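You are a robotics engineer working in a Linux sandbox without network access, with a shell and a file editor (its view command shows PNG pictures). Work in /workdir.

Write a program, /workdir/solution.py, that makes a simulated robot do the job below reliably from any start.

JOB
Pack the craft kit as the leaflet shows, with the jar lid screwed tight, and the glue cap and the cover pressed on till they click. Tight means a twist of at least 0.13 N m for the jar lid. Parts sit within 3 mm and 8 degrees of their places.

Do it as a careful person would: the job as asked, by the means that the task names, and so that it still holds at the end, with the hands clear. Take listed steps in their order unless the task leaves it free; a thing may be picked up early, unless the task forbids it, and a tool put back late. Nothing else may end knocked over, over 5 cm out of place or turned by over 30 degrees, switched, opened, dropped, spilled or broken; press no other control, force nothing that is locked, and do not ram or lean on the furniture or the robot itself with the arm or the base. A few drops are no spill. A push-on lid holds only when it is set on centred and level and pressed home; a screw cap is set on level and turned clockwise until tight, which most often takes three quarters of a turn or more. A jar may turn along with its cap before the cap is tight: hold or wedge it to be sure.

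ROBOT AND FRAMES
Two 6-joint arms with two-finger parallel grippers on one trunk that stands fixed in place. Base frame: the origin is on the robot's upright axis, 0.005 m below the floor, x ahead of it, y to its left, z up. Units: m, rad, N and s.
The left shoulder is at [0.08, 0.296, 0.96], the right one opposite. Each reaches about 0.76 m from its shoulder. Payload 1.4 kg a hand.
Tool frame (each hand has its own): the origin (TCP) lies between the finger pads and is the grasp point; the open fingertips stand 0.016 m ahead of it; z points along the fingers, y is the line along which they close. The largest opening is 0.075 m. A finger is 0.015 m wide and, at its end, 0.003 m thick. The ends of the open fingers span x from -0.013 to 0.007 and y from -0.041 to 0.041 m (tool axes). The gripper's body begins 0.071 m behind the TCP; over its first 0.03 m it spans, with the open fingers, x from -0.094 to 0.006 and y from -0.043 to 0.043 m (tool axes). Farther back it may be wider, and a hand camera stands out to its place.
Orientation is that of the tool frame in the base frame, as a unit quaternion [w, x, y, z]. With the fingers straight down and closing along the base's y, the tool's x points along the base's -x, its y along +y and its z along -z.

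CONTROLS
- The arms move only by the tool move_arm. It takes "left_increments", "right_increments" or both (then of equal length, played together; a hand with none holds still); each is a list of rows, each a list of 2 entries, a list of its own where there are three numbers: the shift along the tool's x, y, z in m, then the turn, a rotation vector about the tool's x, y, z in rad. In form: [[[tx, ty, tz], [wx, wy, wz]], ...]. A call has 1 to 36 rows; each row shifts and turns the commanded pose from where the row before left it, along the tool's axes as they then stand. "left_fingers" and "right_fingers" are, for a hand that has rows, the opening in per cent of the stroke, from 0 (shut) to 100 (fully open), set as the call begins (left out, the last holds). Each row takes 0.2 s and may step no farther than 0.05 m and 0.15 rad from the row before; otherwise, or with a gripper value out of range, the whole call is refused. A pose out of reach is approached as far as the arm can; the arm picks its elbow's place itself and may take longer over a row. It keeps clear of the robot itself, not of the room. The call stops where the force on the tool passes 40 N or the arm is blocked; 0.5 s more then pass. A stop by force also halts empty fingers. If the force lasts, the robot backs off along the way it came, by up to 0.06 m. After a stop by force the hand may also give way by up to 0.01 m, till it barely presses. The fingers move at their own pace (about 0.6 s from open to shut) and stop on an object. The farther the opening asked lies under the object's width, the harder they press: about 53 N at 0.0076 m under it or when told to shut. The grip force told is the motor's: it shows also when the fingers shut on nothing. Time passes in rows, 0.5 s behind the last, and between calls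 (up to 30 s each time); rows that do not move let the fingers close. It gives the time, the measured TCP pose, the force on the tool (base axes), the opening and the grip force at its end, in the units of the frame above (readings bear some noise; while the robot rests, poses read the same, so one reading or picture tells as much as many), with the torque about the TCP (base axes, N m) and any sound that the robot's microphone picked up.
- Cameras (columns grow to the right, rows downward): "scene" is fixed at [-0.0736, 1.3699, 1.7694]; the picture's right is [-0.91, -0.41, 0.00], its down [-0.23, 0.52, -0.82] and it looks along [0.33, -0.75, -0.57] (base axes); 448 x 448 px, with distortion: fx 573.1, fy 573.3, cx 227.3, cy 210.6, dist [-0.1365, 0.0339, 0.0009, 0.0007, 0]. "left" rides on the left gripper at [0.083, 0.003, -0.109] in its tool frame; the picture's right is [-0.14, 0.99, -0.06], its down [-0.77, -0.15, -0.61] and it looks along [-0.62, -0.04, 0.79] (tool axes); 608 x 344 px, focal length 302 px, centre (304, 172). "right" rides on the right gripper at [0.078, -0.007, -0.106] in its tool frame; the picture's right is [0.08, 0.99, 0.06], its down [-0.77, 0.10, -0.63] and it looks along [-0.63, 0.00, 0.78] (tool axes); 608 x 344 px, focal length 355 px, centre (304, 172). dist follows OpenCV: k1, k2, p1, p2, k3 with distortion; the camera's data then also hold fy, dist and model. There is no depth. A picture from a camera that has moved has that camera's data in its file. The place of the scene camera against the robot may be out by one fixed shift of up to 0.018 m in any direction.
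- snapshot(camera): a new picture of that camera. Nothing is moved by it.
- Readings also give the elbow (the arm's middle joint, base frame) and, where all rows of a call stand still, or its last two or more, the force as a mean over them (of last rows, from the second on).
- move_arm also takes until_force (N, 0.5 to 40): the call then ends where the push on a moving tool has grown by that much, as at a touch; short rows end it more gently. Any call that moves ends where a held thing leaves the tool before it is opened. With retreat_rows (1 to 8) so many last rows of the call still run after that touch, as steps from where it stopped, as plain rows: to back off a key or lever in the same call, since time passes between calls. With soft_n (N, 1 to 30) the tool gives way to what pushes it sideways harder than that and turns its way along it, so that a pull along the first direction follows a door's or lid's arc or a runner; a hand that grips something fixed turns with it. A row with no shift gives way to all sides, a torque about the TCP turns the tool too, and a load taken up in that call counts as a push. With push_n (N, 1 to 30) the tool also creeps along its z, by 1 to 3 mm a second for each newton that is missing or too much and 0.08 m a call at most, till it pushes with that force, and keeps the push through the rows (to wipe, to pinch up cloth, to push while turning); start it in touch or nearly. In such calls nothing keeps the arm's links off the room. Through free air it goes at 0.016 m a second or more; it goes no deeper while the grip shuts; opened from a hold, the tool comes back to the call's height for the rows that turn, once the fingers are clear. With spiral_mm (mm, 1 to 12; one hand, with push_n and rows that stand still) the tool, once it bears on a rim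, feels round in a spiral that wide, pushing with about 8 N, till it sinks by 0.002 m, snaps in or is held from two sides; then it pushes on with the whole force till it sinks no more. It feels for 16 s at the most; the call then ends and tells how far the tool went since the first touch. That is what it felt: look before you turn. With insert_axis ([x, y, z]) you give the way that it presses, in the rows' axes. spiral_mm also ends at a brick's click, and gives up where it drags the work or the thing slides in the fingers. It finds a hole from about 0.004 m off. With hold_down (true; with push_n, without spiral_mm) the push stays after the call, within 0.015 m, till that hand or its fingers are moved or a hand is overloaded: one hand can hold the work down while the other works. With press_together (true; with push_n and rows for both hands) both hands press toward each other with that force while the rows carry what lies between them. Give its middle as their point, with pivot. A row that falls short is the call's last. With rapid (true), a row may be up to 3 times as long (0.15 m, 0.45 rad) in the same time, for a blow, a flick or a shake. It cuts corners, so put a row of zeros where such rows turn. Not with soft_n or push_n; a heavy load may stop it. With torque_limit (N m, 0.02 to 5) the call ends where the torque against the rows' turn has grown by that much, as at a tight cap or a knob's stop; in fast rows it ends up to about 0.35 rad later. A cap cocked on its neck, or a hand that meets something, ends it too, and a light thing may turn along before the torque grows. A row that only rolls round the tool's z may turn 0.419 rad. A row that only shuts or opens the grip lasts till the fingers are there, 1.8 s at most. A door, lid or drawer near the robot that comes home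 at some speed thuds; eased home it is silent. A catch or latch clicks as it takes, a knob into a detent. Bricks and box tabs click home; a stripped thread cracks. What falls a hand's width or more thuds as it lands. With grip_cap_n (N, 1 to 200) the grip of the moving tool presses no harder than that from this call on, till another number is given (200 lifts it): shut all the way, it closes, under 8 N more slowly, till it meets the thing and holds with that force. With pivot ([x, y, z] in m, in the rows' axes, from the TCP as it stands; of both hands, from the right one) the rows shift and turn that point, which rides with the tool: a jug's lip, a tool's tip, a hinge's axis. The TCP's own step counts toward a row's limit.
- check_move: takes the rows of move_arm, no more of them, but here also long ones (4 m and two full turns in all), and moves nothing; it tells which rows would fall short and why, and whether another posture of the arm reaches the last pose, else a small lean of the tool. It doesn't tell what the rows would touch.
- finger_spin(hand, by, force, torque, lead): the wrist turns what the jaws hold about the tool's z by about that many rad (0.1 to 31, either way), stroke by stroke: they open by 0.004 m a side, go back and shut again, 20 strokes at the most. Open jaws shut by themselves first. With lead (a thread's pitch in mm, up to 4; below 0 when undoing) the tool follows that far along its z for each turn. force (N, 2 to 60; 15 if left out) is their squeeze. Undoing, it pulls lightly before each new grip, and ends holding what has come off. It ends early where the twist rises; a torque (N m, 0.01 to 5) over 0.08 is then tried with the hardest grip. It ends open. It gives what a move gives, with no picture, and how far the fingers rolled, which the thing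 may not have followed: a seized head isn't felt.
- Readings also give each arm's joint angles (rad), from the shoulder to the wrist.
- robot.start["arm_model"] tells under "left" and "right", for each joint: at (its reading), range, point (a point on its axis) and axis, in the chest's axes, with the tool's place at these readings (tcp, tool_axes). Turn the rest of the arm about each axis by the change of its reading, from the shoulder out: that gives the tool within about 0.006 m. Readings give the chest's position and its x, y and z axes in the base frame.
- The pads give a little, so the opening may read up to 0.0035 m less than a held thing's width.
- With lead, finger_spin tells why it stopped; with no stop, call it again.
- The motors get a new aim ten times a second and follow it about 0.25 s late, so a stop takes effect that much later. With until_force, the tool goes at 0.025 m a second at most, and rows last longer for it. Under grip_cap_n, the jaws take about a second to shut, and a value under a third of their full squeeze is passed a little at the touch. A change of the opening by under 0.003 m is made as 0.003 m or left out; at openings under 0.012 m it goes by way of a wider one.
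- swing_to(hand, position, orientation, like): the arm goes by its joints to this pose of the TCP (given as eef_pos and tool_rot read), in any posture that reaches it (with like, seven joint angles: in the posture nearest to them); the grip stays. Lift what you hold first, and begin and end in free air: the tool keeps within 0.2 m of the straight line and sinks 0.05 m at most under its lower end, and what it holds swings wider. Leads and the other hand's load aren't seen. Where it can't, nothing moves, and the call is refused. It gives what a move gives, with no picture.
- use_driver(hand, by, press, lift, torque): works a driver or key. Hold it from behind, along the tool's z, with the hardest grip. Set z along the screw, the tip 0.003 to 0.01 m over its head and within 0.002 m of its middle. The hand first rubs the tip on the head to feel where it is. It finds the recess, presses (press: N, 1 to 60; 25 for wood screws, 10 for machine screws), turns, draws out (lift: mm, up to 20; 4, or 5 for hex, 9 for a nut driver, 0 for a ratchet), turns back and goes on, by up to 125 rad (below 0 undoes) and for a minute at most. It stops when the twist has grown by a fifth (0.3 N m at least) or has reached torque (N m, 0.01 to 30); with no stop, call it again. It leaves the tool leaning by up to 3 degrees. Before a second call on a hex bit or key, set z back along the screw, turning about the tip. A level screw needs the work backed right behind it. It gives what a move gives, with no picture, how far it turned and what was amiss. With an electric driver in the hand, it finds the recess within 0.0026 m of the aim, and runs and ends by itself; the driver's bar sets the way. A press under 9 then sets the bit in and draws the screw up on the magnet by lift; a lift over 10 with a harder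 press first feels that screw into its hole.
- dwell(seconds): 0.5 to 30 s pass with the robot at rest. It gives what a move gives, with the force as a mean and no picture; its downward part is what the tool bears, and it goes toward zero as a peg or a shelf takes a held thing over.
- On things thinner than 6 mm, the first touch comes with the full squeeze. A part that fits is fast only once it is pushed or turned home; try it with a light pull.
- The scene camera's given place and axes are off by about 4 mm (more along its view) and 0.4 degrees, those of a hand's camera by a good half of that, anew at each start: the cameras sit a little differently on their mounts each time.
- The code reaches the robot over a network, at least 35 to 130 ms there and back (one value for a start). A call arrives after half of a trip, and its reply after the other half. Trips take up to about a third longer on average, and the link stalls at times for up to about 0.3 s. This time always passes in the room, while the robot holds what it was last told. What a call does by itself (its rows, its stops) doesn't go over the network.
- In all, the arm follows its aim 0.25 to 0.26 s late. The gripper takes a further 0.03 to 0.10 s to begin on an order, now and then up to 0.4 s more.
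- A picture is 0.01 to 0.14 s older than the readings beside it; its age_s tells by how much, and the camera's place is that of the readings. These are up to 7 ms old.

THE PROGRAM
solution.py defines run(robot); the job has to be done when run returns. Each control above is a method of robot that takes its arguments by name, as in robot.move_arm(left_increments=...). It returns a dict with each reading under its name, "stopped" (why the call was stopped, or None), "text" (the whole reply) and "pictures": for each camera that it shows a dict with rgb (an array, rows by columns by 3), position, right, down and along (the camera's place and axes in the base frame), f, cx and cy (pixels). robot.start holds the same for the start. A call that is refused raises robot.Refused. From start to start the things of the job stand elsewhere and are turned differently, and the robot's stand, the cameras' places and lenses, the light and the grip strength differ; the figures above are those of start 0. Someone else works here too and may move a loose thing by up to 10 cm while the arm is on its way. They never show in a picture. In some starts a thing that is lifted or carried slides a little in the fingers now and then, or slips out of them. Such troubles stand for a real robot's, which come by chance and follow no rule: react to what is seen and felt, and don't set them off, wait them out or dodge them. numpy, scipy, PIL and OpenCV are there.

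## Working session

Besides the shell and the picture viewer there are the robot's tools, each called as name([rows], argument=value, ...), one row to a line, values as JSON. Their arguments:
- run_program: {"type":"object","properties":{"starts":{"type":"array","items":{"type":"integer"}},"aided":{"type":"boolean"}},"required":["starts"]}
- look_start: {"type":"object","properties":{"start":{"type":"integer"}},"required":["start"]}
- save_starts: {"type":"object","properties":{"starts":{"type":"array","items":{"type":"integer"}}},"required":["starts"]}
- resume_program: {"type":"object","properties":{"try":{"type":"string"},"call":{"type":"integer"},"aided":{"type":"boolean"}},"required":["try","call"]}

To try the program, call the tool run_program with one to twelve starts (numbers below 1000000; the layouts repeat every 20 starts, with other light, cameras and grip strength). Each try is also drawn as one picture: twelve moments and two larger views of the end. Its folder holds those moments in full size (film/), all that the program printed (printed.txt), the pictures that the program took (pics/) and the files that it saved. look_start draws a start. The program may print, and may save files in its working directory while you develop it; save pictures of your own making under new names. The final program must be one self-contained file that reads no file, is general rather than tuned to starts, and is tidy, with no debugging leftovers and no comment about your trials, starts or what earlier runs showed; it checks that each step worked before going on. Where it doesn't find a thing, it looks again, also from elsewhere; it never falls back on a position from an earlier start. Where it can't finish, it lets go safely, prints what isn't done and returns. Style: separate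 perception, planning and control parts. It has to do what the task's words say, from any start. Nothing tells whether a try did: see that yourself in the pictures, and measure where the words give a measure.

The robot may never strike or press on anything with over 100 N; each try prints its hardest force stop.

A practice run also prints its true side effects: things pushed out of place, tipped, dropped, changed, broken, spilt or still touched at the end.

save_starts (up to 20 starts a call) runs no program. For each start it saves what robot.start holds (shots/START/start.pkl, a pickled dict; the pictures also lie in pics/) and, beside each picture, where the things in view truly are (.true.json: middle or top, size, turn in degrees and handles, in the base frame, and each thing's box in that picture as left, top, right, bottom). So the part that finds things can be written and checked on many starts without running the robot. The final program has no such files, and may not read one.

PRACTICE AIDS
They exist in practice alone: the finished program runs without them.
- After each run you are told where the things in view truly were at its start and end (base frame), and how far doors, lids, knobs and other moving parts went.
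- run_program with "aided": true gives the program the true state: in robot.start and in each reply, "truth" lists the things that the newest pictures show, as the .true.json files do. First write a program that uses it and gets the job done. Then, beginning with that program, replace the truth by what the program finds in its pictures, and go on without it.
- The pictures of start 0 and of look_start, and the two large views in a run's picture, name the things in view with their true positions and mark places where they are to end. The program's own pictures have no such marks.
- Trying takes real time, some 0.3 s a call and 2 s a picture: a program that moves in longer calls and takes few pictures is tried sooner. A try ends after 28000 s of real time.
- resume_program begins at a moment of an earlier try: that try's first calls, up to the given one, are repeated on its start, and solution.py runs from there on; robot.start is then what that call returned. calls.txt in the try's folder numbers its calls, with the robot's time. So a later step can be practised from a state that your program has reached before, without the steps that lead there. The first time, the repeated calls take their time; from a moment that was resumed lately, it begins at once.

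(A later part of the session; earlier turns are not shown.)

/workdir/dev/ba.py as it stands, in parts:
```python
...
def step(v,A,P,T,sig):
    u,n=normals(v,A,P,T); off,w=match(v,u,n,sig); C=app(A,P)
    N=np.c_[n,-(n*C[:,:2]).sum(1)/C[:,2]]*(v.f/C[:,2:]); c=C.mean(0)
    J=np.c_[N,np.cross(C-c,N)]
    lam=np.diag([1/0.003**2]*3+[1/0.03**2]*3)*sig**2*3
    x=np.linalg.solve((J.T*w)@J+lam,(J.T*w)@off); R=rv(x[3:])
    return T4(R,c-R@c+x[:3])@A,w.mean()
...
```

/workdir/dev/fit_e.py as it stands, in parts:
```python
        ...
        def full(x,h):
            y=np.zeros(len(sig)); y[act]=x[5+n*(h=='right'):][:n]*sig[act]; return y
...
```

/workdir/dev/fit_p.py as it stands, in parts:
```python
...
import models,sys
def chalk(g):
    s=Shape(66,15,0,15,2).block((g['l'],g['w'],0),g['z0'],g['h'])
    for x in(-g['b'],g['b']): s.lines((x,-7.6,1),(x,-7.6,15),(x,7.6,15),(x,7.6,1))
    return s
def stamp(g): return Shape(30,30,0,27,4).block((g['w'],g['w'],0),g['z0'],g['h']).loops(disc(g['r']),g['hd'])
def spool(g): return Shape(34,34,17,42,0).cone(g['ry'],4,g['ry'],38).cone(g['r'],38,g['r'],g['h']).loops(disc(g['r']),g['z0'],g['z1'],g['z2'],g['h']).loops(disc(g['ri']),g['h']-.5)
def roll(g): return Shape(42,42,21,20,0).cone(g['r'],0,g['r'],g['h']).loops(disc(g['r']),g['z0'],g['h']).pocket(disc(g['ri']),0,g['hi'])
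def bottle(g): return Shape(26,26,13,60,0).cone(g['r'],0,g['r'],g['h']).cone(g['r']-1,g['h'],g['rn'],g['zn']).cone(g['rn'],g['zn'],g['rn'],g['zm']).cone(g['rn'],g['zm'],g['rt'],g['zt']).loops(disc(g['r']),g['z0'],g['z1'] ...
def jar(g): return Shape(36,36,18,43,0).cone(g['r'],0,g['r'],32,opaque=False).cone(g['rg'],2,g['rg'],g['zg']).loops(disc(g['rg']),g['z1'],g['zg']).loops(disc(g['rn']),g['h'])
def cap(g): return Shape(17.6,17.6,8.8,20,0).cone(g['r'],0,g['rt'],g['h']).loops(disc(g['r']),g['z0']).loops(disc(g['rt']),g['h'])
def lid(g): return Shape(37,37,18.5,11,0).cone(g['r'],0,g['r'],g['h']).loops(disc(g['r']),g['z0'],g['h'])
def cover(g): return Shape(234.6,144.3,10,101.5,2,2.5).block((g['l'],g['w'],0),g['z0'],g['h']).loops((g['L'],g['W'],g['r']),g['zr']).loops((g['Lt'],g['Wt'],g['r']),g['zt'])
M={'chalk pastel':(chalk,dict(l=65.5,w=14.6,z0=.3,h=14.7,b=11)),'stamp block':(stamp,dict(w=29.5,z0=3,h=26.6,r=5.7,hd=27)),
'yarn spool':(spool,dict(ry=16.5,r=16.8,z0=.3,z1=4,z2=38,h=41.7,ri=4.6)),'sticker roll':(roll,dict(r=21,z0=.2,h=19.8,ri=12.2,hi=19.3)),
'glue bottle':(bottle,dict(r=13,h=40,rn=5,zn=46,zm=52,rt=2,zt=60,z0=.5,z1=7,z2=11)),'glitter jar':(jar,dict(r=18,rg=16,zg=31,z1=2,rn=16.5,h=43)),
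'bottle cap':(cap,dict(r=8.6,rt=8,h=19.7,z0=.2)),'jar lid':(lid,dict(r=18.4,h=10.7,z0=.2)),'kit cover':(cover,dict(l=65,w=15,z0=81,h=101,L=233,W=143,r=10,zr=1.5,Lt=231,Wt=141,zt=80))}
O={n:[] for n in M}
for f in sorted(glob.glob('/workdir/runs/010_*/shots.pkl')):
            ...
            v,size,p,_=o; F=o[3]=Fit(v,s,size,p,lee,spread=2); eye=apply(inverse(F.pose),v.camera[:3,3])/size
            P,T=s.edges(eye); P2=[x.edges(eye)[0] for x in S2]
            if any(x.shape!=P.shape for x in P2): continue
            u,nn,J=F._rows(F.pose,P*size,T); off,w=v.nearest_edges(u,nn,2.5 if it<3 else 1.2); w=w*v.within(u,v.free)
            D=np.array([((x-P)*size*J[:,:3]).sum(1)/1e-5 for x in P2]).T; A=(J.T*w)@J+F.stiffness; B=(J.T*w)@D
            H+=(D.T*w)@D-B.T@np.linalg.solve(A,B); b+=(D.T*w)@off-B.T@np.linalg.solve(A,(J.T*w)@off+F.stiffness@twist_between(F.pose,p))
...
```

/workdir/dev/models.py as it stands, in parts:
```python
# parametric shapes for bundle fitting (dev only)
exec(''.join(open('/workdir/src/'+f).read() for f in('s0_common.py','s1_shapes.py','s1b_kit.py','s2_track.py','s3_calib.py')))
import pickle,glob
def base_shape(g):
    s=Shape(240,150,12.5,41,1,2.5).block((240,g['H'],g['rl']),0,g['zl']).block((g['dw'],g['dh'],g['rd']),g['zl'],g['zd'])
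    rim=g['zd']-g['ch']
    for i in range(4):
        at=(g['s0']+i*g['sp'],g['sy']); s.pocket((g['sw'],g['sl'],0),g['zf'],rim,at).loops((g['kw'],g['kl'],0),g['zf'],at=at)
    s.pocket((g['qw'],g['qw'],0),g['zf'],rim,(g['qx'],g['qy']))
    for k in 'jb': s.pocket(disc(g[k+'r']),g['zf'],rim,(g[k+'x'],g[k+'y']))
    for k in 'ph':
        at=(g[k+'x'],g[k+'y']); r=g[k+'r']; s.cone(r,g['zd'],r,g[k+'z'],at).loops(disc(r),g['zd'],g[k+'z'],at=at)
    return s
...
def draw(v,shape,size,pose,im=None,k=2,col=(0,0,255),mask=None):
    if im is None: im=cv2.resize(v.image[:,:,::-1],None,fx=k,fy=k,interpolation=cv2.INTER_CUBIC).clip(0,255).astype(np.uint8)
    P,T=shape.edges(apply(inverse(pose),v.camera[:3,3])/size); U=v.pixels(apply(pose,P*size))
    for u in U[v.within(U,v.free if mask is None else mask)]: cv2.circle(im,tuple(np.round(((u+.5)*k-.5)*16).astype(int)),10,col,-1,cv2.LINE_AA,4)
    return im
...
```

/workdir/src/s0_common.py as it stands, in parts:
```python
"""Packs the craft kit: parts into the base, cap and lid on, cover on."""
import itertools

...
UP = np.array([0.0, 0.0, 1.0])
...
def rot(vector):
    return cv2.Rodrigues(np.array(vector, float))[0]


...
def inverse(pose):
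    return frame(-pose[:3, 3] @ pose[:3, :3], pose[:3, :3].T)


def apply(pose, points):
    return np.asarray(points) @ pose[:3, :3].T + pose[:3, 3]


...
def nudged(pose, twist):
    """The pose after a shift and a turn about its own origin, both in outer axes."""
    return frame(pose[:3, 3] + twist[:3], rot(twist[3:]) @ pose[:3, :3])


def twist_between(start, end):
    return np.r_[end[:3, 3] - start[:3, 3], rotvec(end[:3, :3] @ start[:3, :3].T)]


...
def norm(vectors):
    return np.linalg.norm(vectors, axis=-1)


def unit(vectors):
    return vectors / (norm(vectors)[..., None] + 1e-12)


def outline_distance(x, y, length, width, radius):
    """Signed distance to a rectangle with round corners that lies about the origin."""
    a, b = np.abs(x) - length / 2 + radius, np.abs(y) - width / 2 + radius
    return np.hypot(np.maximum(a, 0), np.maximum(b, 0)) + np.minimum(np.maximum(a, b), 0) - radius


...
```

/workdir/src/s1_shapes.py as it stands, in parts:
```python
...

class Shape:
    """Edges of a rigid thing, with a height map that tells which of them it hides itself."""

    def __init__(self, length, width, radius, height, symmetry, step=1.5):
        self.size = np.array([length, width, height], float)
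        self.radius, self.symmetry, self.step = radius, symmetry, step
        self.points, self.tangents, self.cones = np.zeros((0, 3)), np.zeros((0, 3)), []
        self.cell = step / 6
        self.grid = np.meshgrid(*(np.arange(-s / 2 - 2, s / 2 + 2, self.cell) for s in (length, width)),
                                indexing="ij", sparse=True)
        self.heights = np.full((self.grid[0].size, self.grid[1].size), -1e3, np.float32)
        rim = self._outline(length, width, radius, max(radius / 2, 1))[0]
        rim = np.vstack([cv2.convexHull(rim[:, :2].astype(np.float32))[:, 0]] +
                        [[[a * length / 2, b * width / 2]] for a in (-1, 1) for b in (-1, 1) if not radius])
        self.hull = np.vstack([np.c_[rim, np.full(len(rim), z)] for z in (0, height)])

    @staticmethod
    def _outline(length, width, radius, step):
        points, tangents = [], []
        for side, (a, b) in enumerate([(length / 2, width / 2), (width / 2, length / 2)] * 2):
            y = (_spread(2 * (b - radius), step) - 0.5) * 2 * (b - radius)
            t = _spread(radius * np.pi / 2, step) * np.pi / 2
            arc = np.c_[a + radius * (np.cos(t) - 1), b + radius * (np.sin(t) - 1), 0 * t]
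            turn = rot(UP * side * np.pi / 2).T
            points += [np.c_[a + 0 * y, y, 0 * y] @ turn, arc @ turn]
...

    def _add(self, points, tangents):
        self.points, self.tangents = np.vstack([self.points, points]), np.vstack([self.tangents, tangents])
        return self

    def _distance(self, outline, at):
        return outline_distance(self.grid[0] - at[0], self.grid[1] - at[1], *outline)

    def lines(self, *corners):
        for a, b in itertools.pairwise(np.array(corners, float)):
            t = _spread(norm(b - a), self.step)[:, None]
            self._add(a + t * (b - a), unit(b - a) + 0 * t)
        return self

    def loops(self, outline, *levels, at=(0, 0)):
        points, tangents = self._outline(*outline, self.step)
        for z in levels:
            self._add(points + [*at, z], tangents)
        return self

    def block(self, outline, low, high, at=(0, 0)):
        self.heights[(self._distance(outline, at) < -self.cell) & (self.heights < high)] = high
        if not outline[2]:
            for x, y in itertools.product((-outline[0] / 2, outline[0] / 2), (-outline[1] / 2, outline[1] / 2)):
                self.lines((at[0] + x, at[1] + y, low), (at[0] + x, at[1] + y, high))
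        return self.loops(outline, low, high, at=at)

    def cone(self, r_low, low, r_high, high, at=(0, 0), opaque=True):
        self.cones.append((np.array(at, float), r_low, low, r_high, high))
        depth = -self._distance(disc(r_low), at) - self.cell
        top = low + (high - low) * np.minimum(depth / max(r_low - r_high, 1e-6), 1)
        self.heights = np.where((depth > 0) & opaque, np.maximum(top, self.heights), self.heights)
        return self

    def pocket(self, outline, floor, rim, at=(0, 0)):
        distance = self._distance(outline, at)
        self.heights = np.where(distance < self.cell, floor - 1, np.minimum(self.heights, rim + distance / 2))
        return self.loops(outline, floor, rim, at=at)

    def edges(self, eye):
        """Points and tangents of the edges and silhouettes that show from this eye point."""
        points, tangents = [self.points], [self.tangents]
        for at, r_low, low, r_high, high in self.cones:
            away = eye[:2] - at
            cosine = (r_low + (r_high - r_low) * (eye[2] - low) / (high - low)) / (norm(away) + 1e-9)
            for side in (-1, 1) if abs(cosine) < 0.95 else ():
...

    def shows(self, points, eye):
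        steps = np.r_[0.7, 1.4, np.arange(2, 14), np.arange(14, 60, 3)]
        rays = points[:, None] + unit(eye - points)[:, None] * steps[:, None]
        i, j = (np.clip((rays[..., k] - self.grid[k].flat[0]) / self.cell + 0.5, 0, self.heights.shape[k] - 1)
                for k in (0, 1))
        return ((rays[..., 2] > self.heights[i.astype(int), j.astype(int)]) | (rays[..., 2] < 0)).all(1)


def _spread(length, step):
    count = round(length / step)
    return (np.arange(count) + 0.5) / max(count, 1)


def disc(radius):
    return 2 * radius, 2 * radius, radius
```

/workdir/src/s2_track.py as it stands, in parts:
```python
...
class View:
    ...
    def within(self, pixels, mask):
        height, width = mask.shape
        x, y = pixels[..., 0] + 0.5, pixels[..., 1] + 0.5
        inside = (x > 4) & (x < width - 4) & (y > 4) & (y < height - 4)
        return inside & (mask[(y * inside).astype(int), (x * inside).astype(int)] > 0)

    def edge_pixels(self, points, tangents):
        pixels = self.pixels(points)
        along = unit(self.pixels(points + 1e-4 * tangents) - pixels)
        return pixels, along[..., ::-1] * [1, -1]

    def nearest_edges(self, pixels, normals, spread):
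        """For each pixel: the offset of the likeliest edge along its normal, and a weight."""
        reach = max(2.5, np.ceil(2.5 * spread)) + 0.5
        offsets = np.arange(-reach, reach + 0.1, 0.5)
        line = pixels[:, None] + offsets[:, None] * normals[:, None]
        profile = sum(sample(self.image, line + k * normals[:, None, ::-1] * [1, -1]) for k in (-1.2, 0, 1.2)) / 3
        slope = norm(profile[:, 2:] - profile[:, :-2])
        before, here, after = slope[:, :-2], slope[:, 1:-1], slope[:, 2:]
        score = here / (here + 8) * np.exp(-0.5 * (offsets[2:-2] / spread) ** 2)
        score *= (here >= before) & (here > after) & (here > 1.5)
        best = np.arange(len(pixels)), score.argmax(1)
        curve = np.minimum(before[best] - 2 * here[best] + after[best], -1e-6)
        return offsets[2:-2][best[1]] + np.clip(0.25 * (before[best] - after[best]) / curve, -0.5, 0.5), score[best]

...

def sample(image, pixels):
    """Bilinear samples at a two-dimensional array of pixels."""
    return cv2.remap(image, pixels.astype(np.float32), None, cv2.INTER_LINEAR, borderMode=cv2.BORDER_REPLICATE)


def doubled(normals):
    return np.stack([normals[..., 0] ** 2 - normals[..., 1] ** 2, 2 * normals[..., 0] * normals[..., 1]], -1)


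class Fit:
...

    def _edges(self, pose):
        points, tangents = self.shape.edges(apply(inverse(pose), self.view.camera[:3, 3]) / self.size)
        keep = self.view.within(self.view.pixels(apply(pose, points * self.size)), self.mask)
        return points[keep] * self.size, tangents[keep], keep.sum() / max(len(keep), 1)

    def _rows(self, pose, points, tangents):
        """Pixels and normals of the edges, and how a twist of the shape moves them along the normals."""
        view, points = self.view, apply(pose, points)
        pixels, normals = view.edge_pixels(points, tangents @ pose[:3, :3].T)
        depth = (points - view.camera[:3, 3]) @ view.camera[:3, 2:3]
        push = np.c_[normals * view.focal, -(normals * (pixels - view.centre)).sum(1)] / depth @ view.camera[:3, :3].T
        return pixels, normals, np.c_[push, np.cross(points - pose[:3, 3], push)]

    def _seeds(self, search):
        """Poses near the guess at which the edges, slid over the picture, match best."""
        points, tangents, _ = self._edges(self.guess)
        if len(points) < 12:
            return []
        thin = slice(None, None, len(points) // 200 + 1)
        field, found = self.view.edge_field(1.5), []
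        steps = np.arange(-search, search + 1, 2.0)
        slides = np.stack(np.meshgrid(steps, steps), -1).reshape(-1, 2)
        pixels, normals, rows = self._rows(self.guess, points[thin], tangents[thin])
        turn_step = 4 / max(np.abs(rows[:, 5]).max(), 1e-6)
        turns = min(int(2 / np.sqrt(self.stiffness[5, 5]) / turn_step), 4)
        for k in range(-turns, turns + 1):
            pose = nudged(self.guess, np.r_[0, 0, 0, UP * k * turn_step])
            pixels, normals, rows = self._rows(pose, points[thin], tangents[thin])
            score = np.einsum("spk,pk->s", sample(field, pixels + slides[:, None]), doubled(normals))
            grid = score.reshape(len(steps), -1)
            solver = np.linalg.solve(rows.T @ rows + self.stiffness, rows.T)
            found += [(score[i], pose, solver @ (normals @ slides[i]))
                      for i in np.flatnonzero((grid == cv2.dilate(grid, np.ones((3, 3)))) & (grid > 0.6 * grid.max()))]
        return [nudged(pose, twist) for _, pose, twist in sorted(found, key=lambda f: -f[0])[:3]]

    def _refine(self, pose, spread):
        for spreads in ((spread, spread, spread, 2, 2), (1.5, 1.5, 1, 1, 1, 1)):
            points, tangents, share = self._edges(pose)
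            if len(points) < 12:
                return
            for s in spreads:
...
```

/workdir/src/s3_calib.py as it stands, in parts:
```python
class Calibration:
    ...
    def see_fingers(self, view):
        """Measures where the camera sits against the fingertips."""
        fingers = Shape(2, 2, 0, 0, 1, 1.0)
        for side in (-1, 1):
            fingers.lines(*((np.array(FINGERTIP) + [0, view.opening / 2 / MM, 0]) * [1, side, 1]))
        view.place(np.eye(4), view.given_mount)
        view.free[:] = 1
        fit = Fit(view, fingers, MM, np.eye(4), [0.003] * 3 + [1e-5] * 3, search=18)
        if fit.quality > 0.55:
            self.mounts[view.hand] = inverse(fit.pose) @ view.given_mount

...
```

View /workdir/v/a.png

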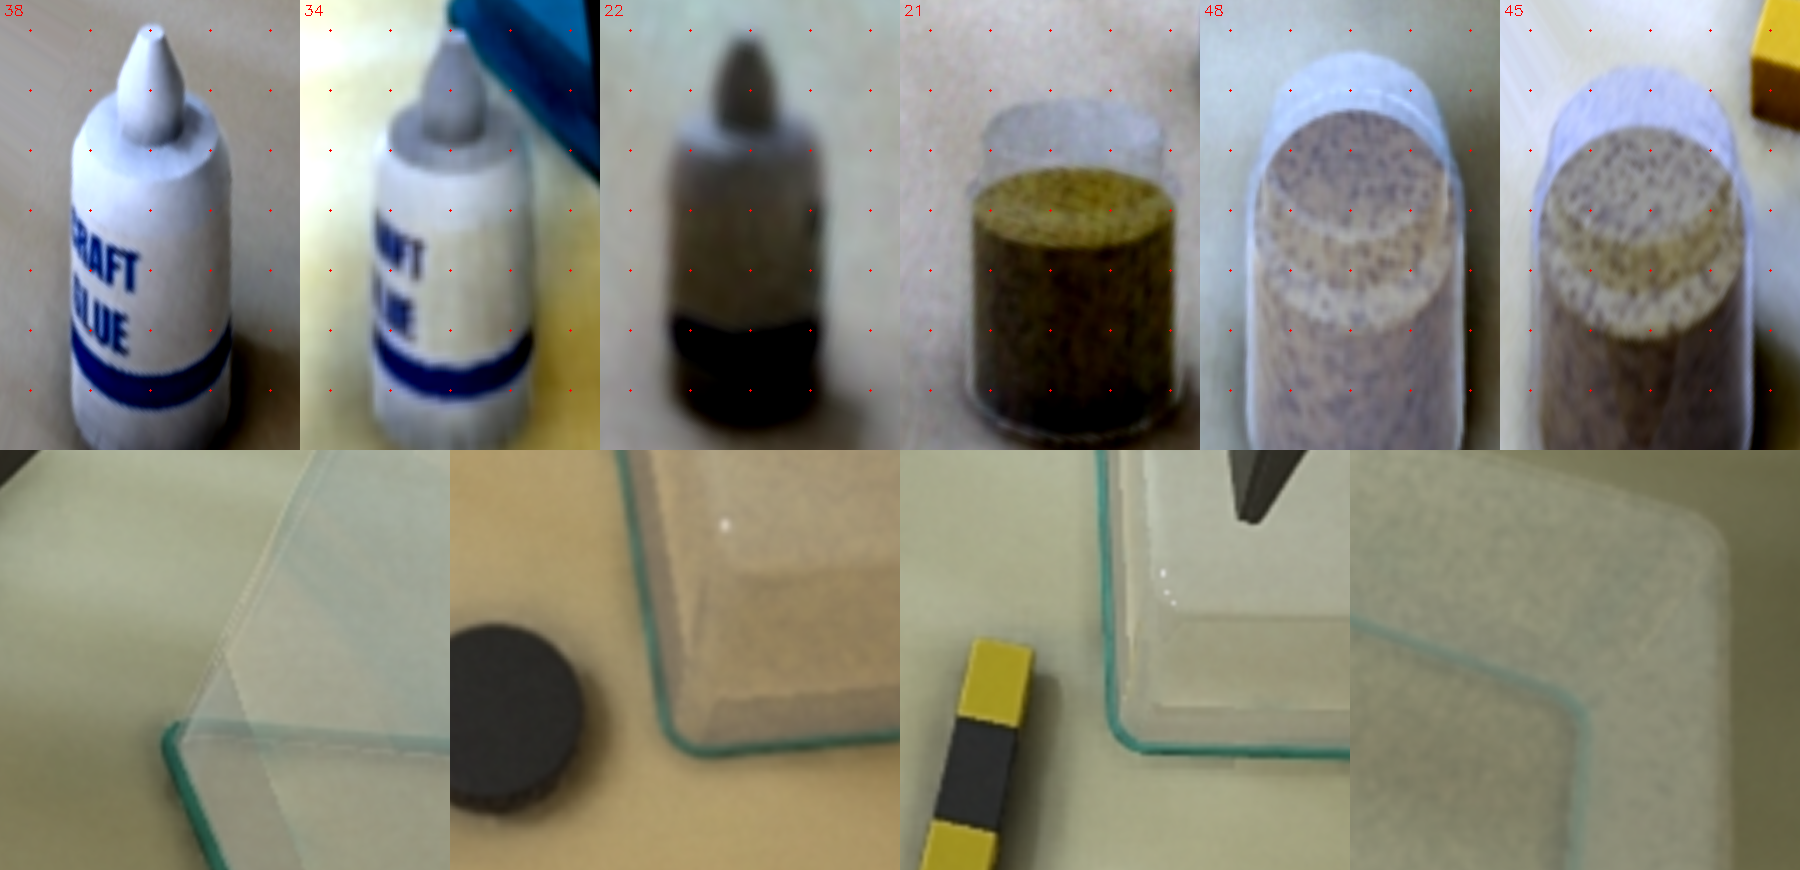

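```bash
cd /workdir/src; python - <<'E'
s=open('s1_shapes.py').read()
a=s.index("class Shape:"); b=s.index("    @staticmethod")
s=s[:a]+'''# How the colour changes toward the inside of an edge (r, g, b), and whether it is a thin line rather than a step.
ANY, DARKER, LIGHTER = (0, 0, 0, 0), (-0.6, -0.6, -0.5, 0), (0.6, 0.6, 0.5, 0)
REDDER, LESS_RED, GOLDEN, TEAL_LINE = (1, -1, -0.5, 0), (-1, 1, 0.5, 0), (1.2, 0.3, -2, 0), (-2, 1.2, 0.5, 1)


class Shape:
    """Edges of a rigid thing, with a height map that tells which of them it hides itself.

    An outline is (length, width, corner radius). Each row of marks is a point, a tangent and a contrast.
    """

    def __init__(self, outline, height, step=1.5):
        self.outline, self.height, self.step, self.cell = np.array(outline, float), height, step, step / 6
        self.marks, self.cones = np.zeros((0, 10)), []
        self.grid = np.meshgrid(*(np.arange(-s / 2 - 2, s / 2 + 2, self.cell) for s in outline[:2]),
                                indexing="ij", sparse=True)
        self.heights = np.full((self.grid[0].size, self.grid[1].size), -1e3, np.float32)
        self.rim = self._outline(*outline, min(outline[1] / 5, 12))[0]
        self.hull = np.vstack([self.rim, self.rim + UP * height])

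'''+s[b:]
a=s.index("    def _add("); b=s.index("    def shows(")
s=s[:a]+'''    def _distance(self, outline, at):
        return outline_distance(self.grid[0] - at[0], self.grid[1] - at[1], *outline)

    def lines(self, *corners):
        for a, b in itertools.pairwise(np.array(corners, float)):
            self.marks = np.vstack([self.marks, _line(a, b, _spread(norm(b - a), self.step), ANY)])
        return self

    def loops(self, outline, *levels, at=(0, 0), contrast=ANY):
        points, tangents = self._outline(*outline, self.step)
        for z in levels:
            self.marks = np.vstack([self.marks, np.c_[points + [*at, z], tangents, [contrast] * len(points)]])
        return self

    def block(self, outline, low, high):
        self.heights[(self._distance(outline, (0, 0)) < -self.cell) & (self.heights < high)] = high
        if not outline[2]:
            for x, y in itertools.product((-outline[0] / 2, outline[0] / 2), (-outline[1] / 2, outline[1] / 2)):
                self.lines((x, y, low), (x, y, high))
        return self.loops(outline, low, high)

    def cone(self, r_low, low, r_high, high, at=(0, 0), contrast=ANY, opaque=True):
        self.cones.append((np.array(at, float), r_low, low, r_high, high, contrast))
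        depth = -self._distance(disc(r_low), at) - self.cell
        top = low + (high - low) * np.minimum(depth / max(r_low - r_high, 1e-6), 1)
        self.heights = np.where((depth > 0) & opaque, np.maximum(top, self.heights), self.heights)
        return self

    def pocket(self, outline, floor, rim, at=(0, 0)):
        distance = self._distance(outline, at)
        self.heights = np.where(distance < self.cell, floor - 1, np.minimum(self.heights, rim + distance / 2))
        return self.loops(outline, floor, rim, at=at)

    def edges(self, eye):
        """Marks of the edges and silhouettes that show from this eye point."""
        marks = [self.marks]
        for at, r_low, low, r_high, high, contrast in self.cones:
            away = eye[:2] - at
            cosine = (r_low + (r_high - r_low) * (eye[2] - low) / (high - low)) / (norm(away) + 1e-9)
            for side in (-1, 1) if abs(cosine) < 0.95 else ():
                out = rot(UP * side * np.arccos(cosine))[:2, :2] @ unit(away)
                a, b = (np.r_[at + r_low * out, low], np.r_[at + r_high * out, high])[::side]
                marks.append(_line(a, b, _spread(norm(np.cross(b - a, unit(eye - a))), self.step), contrast))
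        marks = np.vstack(marks)
        return marks[self.shows(marks[:, :3], eye)]

'''+s[b:]
s=s.replace('''def disc(radius)''','''def _line(a, b, places, contrast):
    return np.r_[a, unit(b - a), contrast] + places[:, None] * np.r_[b - a, np.zeros(7)]


def disc(radius)''')
open('s1_shapes.py','w').write(s)
s=open('s2_track.py').read()
a=s.index("    def nearest_edges("); b=s.index("def sample(")
s=s[:a]+'''    def nearest_edges(self, pixels, normals, contrasts, spread):
        """For each pixel: the offset of the likeliest edge along its normal, and a weight."""
        reach = max(2.5, np.ceil(2.5 * spread)) + 3
        offsets = np.arange(-reach, reach + 0.1, 0.5)
        line = pixels[:, None] + offsets[:, None] * normals[:, None]
        own = sum(sample(self.image, line + k * normals[:, None, ::-1] * [1, -1]) for k in (-0.7, 0.7)) / 2
        profile, count = own.copy(), np.ones(len(own))
        for k in (-2, -1, 1, 2):
            alike = (norm(np.roll(pixels, k, 0) - pixels) < 9) & ((np.roll(normals, k, 0) * normals).sum(1) > 0.8)
            profile[alike] += np.roll(own, k, 0)[alike]
            count += alike
        profile /= count[:, None, None]
        tinted = np.einsum("npc,nc->np", profile, contrasts[:, :3])
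        slope = np.select([contrasts[:, 3:] > 0, contrasts.any(1, keepdims=True)],
                          [tinted[:, 6:-6] - np.maximum(tinted[:, :-12], tinted[:, 12:]),
                           tinted[:, 7:-5] - tinted[:, 5:-7]], norm(profile[:, 7:-5] - profile[:, 5:-7]))
        before, here, after, offsets = slope[:, :-2], np.maximum(slope[:, 1:-1], 0), slope[:, 2:], offsets[7:-7]
        score = here / (here + 5) * np.exp(-0.5 * (offsets / spread) ** 2) * ((here >= before) & (here > after))
        best = np.arange(len(pixels)), score.argmax(1)
        curve = np.minimum(before[best] - 2 * here[best] + after[best], -1e-6)
        return offsets[best[1]] + np.clip(0.25 * (before[best] - after[best]) / curve, -0.5, 0.5), score[best]

    @functools.cached_property
    def edge_field(self):
        """Edge strength and direction per pixel, as a vector of the doubled angle."""
        gx, gy = cv2.Sobel(self.image, -1, 1, 0) / 8, cv2.Sobel(self.image, -1, 0, 1) / 8
        xx, xy, yy = (np.einsum("ijc,ijc->ij", a, b) for a, b in ((gx, gx), (gx, gy), (gy, gy)))
        return cv2.GaussianBlur(np.dstack([xx - yy, 2 * xy]) * (self.free / (xx + yy + 16))[..., None], (0, 0), 1.5)


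'''+s[b:]
a=s.index("    def _edges(")
s=s[:a]+'''    def _edges(self, pose):
        marks = self.shape.edges(apply(inverse(pose), self.view.camera[:3, 3]) / self.size)
        keep = self.view.within(self.view.pixels(apply(pose, marks[:, :3] * self.size)), self.mask)
        return marks[keep], keep.sum() / max(len(keep), 1)

    def _rows(self, pose, marks):
        """Pixels and normals of the edges, and how a twist of the shape moves them along the normals."""
        view, points = self.view, apply(pose, marks[:, :3] * self.size)
        pixels, normals = view.edge_pixels(points, marks[:, 3:6] @ pose[:3, :3].T)
        depth = (points - view.camera[:3, 3]) @ view.camera[:3, 2:3]
        push = np.c_[normals * view.focal, -(normals * (pixels - view.centre)).sum(1)] / depth @ view.camera[:3, :3].T
        return pixels, normals, np.c_[push, np.cross(points - pose[:3, 3], push)]

    def _seeds(self, search):
        """Poses near the guess at which the edges, slid over the picture, match best."""
        marks, found = self._edges(self.guess)[0], []
        if len(marks) < 12:
            return []
        marks = marks[::len(marks) // 200 + 1]
        steps = np.arange(-search, search + 1, 2.0)
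        slides = np.stack(np.meshgrid(steps, steps), -1).reshape(-1, 2)
        turn_step = 4 / max(np.abs(self._rows(self.guess, marks)[2][:, 5]).max(), 1e-6)
        turn_count = min(int(2 / np.sqrt(self.stiffness[5, 5]) / turn_step), 4)
        for k in range(-turn_count, turn_count + 1):
            pose = nudged(self.guess, np.r_[0, 0, 0, UP * k * turn_step])
            pixels, normals, rows = self._rows(pose, marks)
            score = np.einsum("spk,pk->s", sample(self.view.edge_field, pixels + slides[:, None]), doubled(normals))
            grid = score.reshape(len(steps), -1)
            solver = np.linalg.solve(rows.T @ rows + 4 * self.stiffness, rows.T)
            found += [(score[i], pose, solver @ (normals @ slides[i]))
                      for i in np.flatnonzero((grid == cv2.dilate(grid, np.ones((3, 3)))) & (grid > 0.6 * grid.max()))]
        return [nudged(pose, twist) for _, pose, twist in sorted(found, key=lambda f: -f[0])[:3]]

    def _refine(self, pose, spread):
        for spreads in ((spread, spread, 2, 2), (1.5, 1.2, 1, 1, 1)):
            marks, share = self._edges(pose)
            if len(marks) < 12:
                return
            for s in spreads:
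                pixels, normals, rows = self._rows(pose, marks)
                offsets, weights = self.view.nearest_edges(pixels, normals, marks[:, 6:], s)
                weighted = rows.T * weights / (s * s * (0.5 + len(marks) / 200))
                covariance = np.linalg.inv(weighted @ rows + self.stiffness)
                pull = weighted @ offsets + self.stiffness @ twist_between(pose, self.guess)
                pose = nudged(pose, covariance @ pull)
        if weights.sum() / (len(marks) + 15) > self.quality * self.count / (self.count + 15):
            self.pose, self.quality, self.count, self.share = pose, weights.mean(), len(marks), share
            self.covariance = covariance


'''
open('s2_track.py','w').write(s)
s=open('s0_common.py').read().replace("import itertools","import functools\nimport itertools"); open('s0_common.py','w').write(s)
s=open('s3_calib.py').read().replace("Shape(2, 2, 0, 0, 1, 1.0)","Shape(disc(1), 0, 1.0)"); open('s3_calib.py','w').write(s)
s=open('../dev/models.py').read().replace("Shape(240,150,12.5,41,1,2.5)","Shape((240,150,12.5),41,3.0)").replace("P,T=shape.edges(apply(inverse(pose),v.camera[:3,3])/size)","P=shape.edges(apply(inverse(pose),v.camera[:3,3])/size)[:,:3]"); open('../dev/models.py','w').write(s)
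s=open('../dev/fit_p.py').read()
a=s.index("def chalk"); b=s.index("O={n:")
s=s[:a]+'''def chalk(g):
    s=Shape((66,15,0),15).block((g['l'],g['w'],0),g['z0'],14.7)
    for x in(-g['b'],g['b']): s.lines((x,-7.6,1),(x,-7.6,15),(x,7.6,15),(x,7.6,1))
    return s
def stamp(g): return Shape((30,30,0),27).block((g['w'],g['w'],0),g['z0'],g['h']).loops(disc(g['r']),27,contrast=DARKER)
def spool(g): return Shape(disc(17),42).cone(g['ry'],4,g['ry'],38,contrast=REDDER).cone(g['r'],38,g['r'],41.8).loops(disc(g['r']),g['z0'],41.8).loops(disc(g['ry']),g['z1'],contrast=REDDER).loops(disc(g['r']),g['z2'],contrast=LESS_RED).loops(disc(g['ri']),g['zi'],contrast=DARKER)
def roll(g): return Shape(disc(21),20).cone(g['r'],0,g['r'],19.9).loops(disc(g['r']),g['z0'],19.9).pocket(disc(g['ri']),g['zf'],g['hi'])
def bottle(g): return Shape(disc(13),60).cone(13.1,0,13.1,39).cone(13.1,39,g['rs'],g['h']).cone(g['rn'],45,g['rn'],50).cone(g['rn'],50,g['rt'],60).loops(disc(13.1),g['z0']).loops(disc(13.1),g['z1'],contrast=DARKER).loops(disc(13.1),g['z2'],contrast=LIGHTER).loops(disc(g['rs']),g['h']).loops(disc(g['rn']),g['zn']).loops(disc(g['rt']),60)
def jar(g): return Shape(disc(18),43).cone(g['r'],0,g['r'],32,opaque=False).cone(g['rg'],2,g['rg'],g['zg'],contrast=GOLDEN).loops(disc(g['rg']),g['z1'],g['zg'],contrast=GOLDEN).loops(disc(g['rn']),43)
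def cap(g): return Shape(disc(8.8),20).cone(g['r'],0,g['rt'],19.8).loops(disc(g['r']),g['z0']).loops(disc(g['rt']),19.8)
def lid(g): return Shape(disc(18.5),11).cone(g['r'],0,g['r'],10.7).loops(disc(g['r']),g['z0']).loops(disc(g['rt']),10.7)
def cover(g): return Shape((234.6,144.3,10),101.5,2.5).block((g['l'],g['w'],0),g['z0'],g['h']).loops((g['L'],g['W'],g['r']),1.3,contrast=TEAL_LINE)
M={'chalk pastel':(chalk,dict(l=65.5,w=14.6,z0=.3,b=11)),'stamp block':(stamp,dict(w=29.5,z0=2,h=26.6,r=6)),
'yarn spool':(spool,dict(ry=16.5,r=16.9,z0=.3,z1=4,z2=38,zi=41,ri=4.6)),'sticker roll':(roll,dict(r=21,z0=.2,zf=.5,ri=12.2,hi=19.3)),
'glue bottle':(bottle,dict(rs=10.5,h=44,rn=5.3,zn=45,rt=1.9,z0=.5,z1=7,z2=12.5)),'glitter jar':(jar,dict(r=18,rg=16.7,zg=30.5,z1=1.5,rn=15.3)),
'bottle cap':(cap,dict(r=8.6,rt=8,z0=.2)),'jar lid':(lid,dict(r=18.4,rt=18.3,z0=.2)),'kit cover':(cover,dict(l=66,w=12.5,z0=81,h=101,L=233,W=143,r=10))}
'''+s[b:]
s=s.replace("P,T=s.edges(eye); P2=[x.edges(eye)[0] for x in S2]","MK=s.edges(eye); P=MK[:,:3]; P2=[x.edges(eye)[:,:3] for x in S2]").replace("F._rows(F.pose,P*size,T); off,w=v.nearest_edges(u,nn,","F._rows(F.pose,MK); off,w=v.nearest_edges(u,nn,MK[:,6:],").replace("((x-P)*size*J","((x-P)@F.pose[:3,:3].T*size*J")
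open('../dev/fit_p.py','w').write(s)
E
cd ../dev; time python fit_p.py
```

```text
chalk pastel 40 {'l': 65.5, 'w': 14.7, 'z0': 0.7, 'b': 12.3} [0.69 0.73 0.77] dz -0.2
stamp block 17 {'w': 29.4, 'z0': 1.1, 'h': 25.9, 'r': 5.6} [0.63 0.67 0.71] dz 0.0
yarn spool 19 {'ry': 16.1, 'r': 17.0, 'z0': -0.0, 'z1': 4.2, 'z2': 37.9, 'zi': 41.0, 'ri': 4.6} [0.61 0.62 0.69] dz 0.1
sticker roll 21 {'r': 20.9, 'z0': 0.1, 'zf': 1.0, 'ri': 12.3, 'hi': 19.4} [0.69 0.7  0.78] dz -0.0
glue bottle 13 {'rs': 11.0, 'h': 43.6, 'rn': 5.6, 'zn': 44.8, 'rt': 2.1, 'z0': 1.0, 'z1': 10.7, 'z2': 15.6} [0.41 0.65 0.69] dz 0.1
glitter jar 23 {'r': 17.9, 'rg': 16.8, 'zg': 30.6, 'z1': 2.4, 'rn': 15.4} [0.5  0.52 0.58] dz -0.1
bottle cap 20 {'r': 8.3, 'rt': 7.5, 'z0': 0.4} [0.66 0.7  0.73] dz -0.2
jar lid 14 {'r': 18.4, 'rt': 18.2, 'z0': 0.8} [0.72 0.75 0.8 ] dz -0.1
kit cover 20 {'l': 68.6, 'w': 15.3, 'z0': 81.0, 'h': 99.6, 'L': 231.9, 'W': 141.7, 'r': 9.0} [0.67 0.69 0.75] dz -0.1
real	0m25.667s
user	0m25.002s
sys	0m0.830s
```

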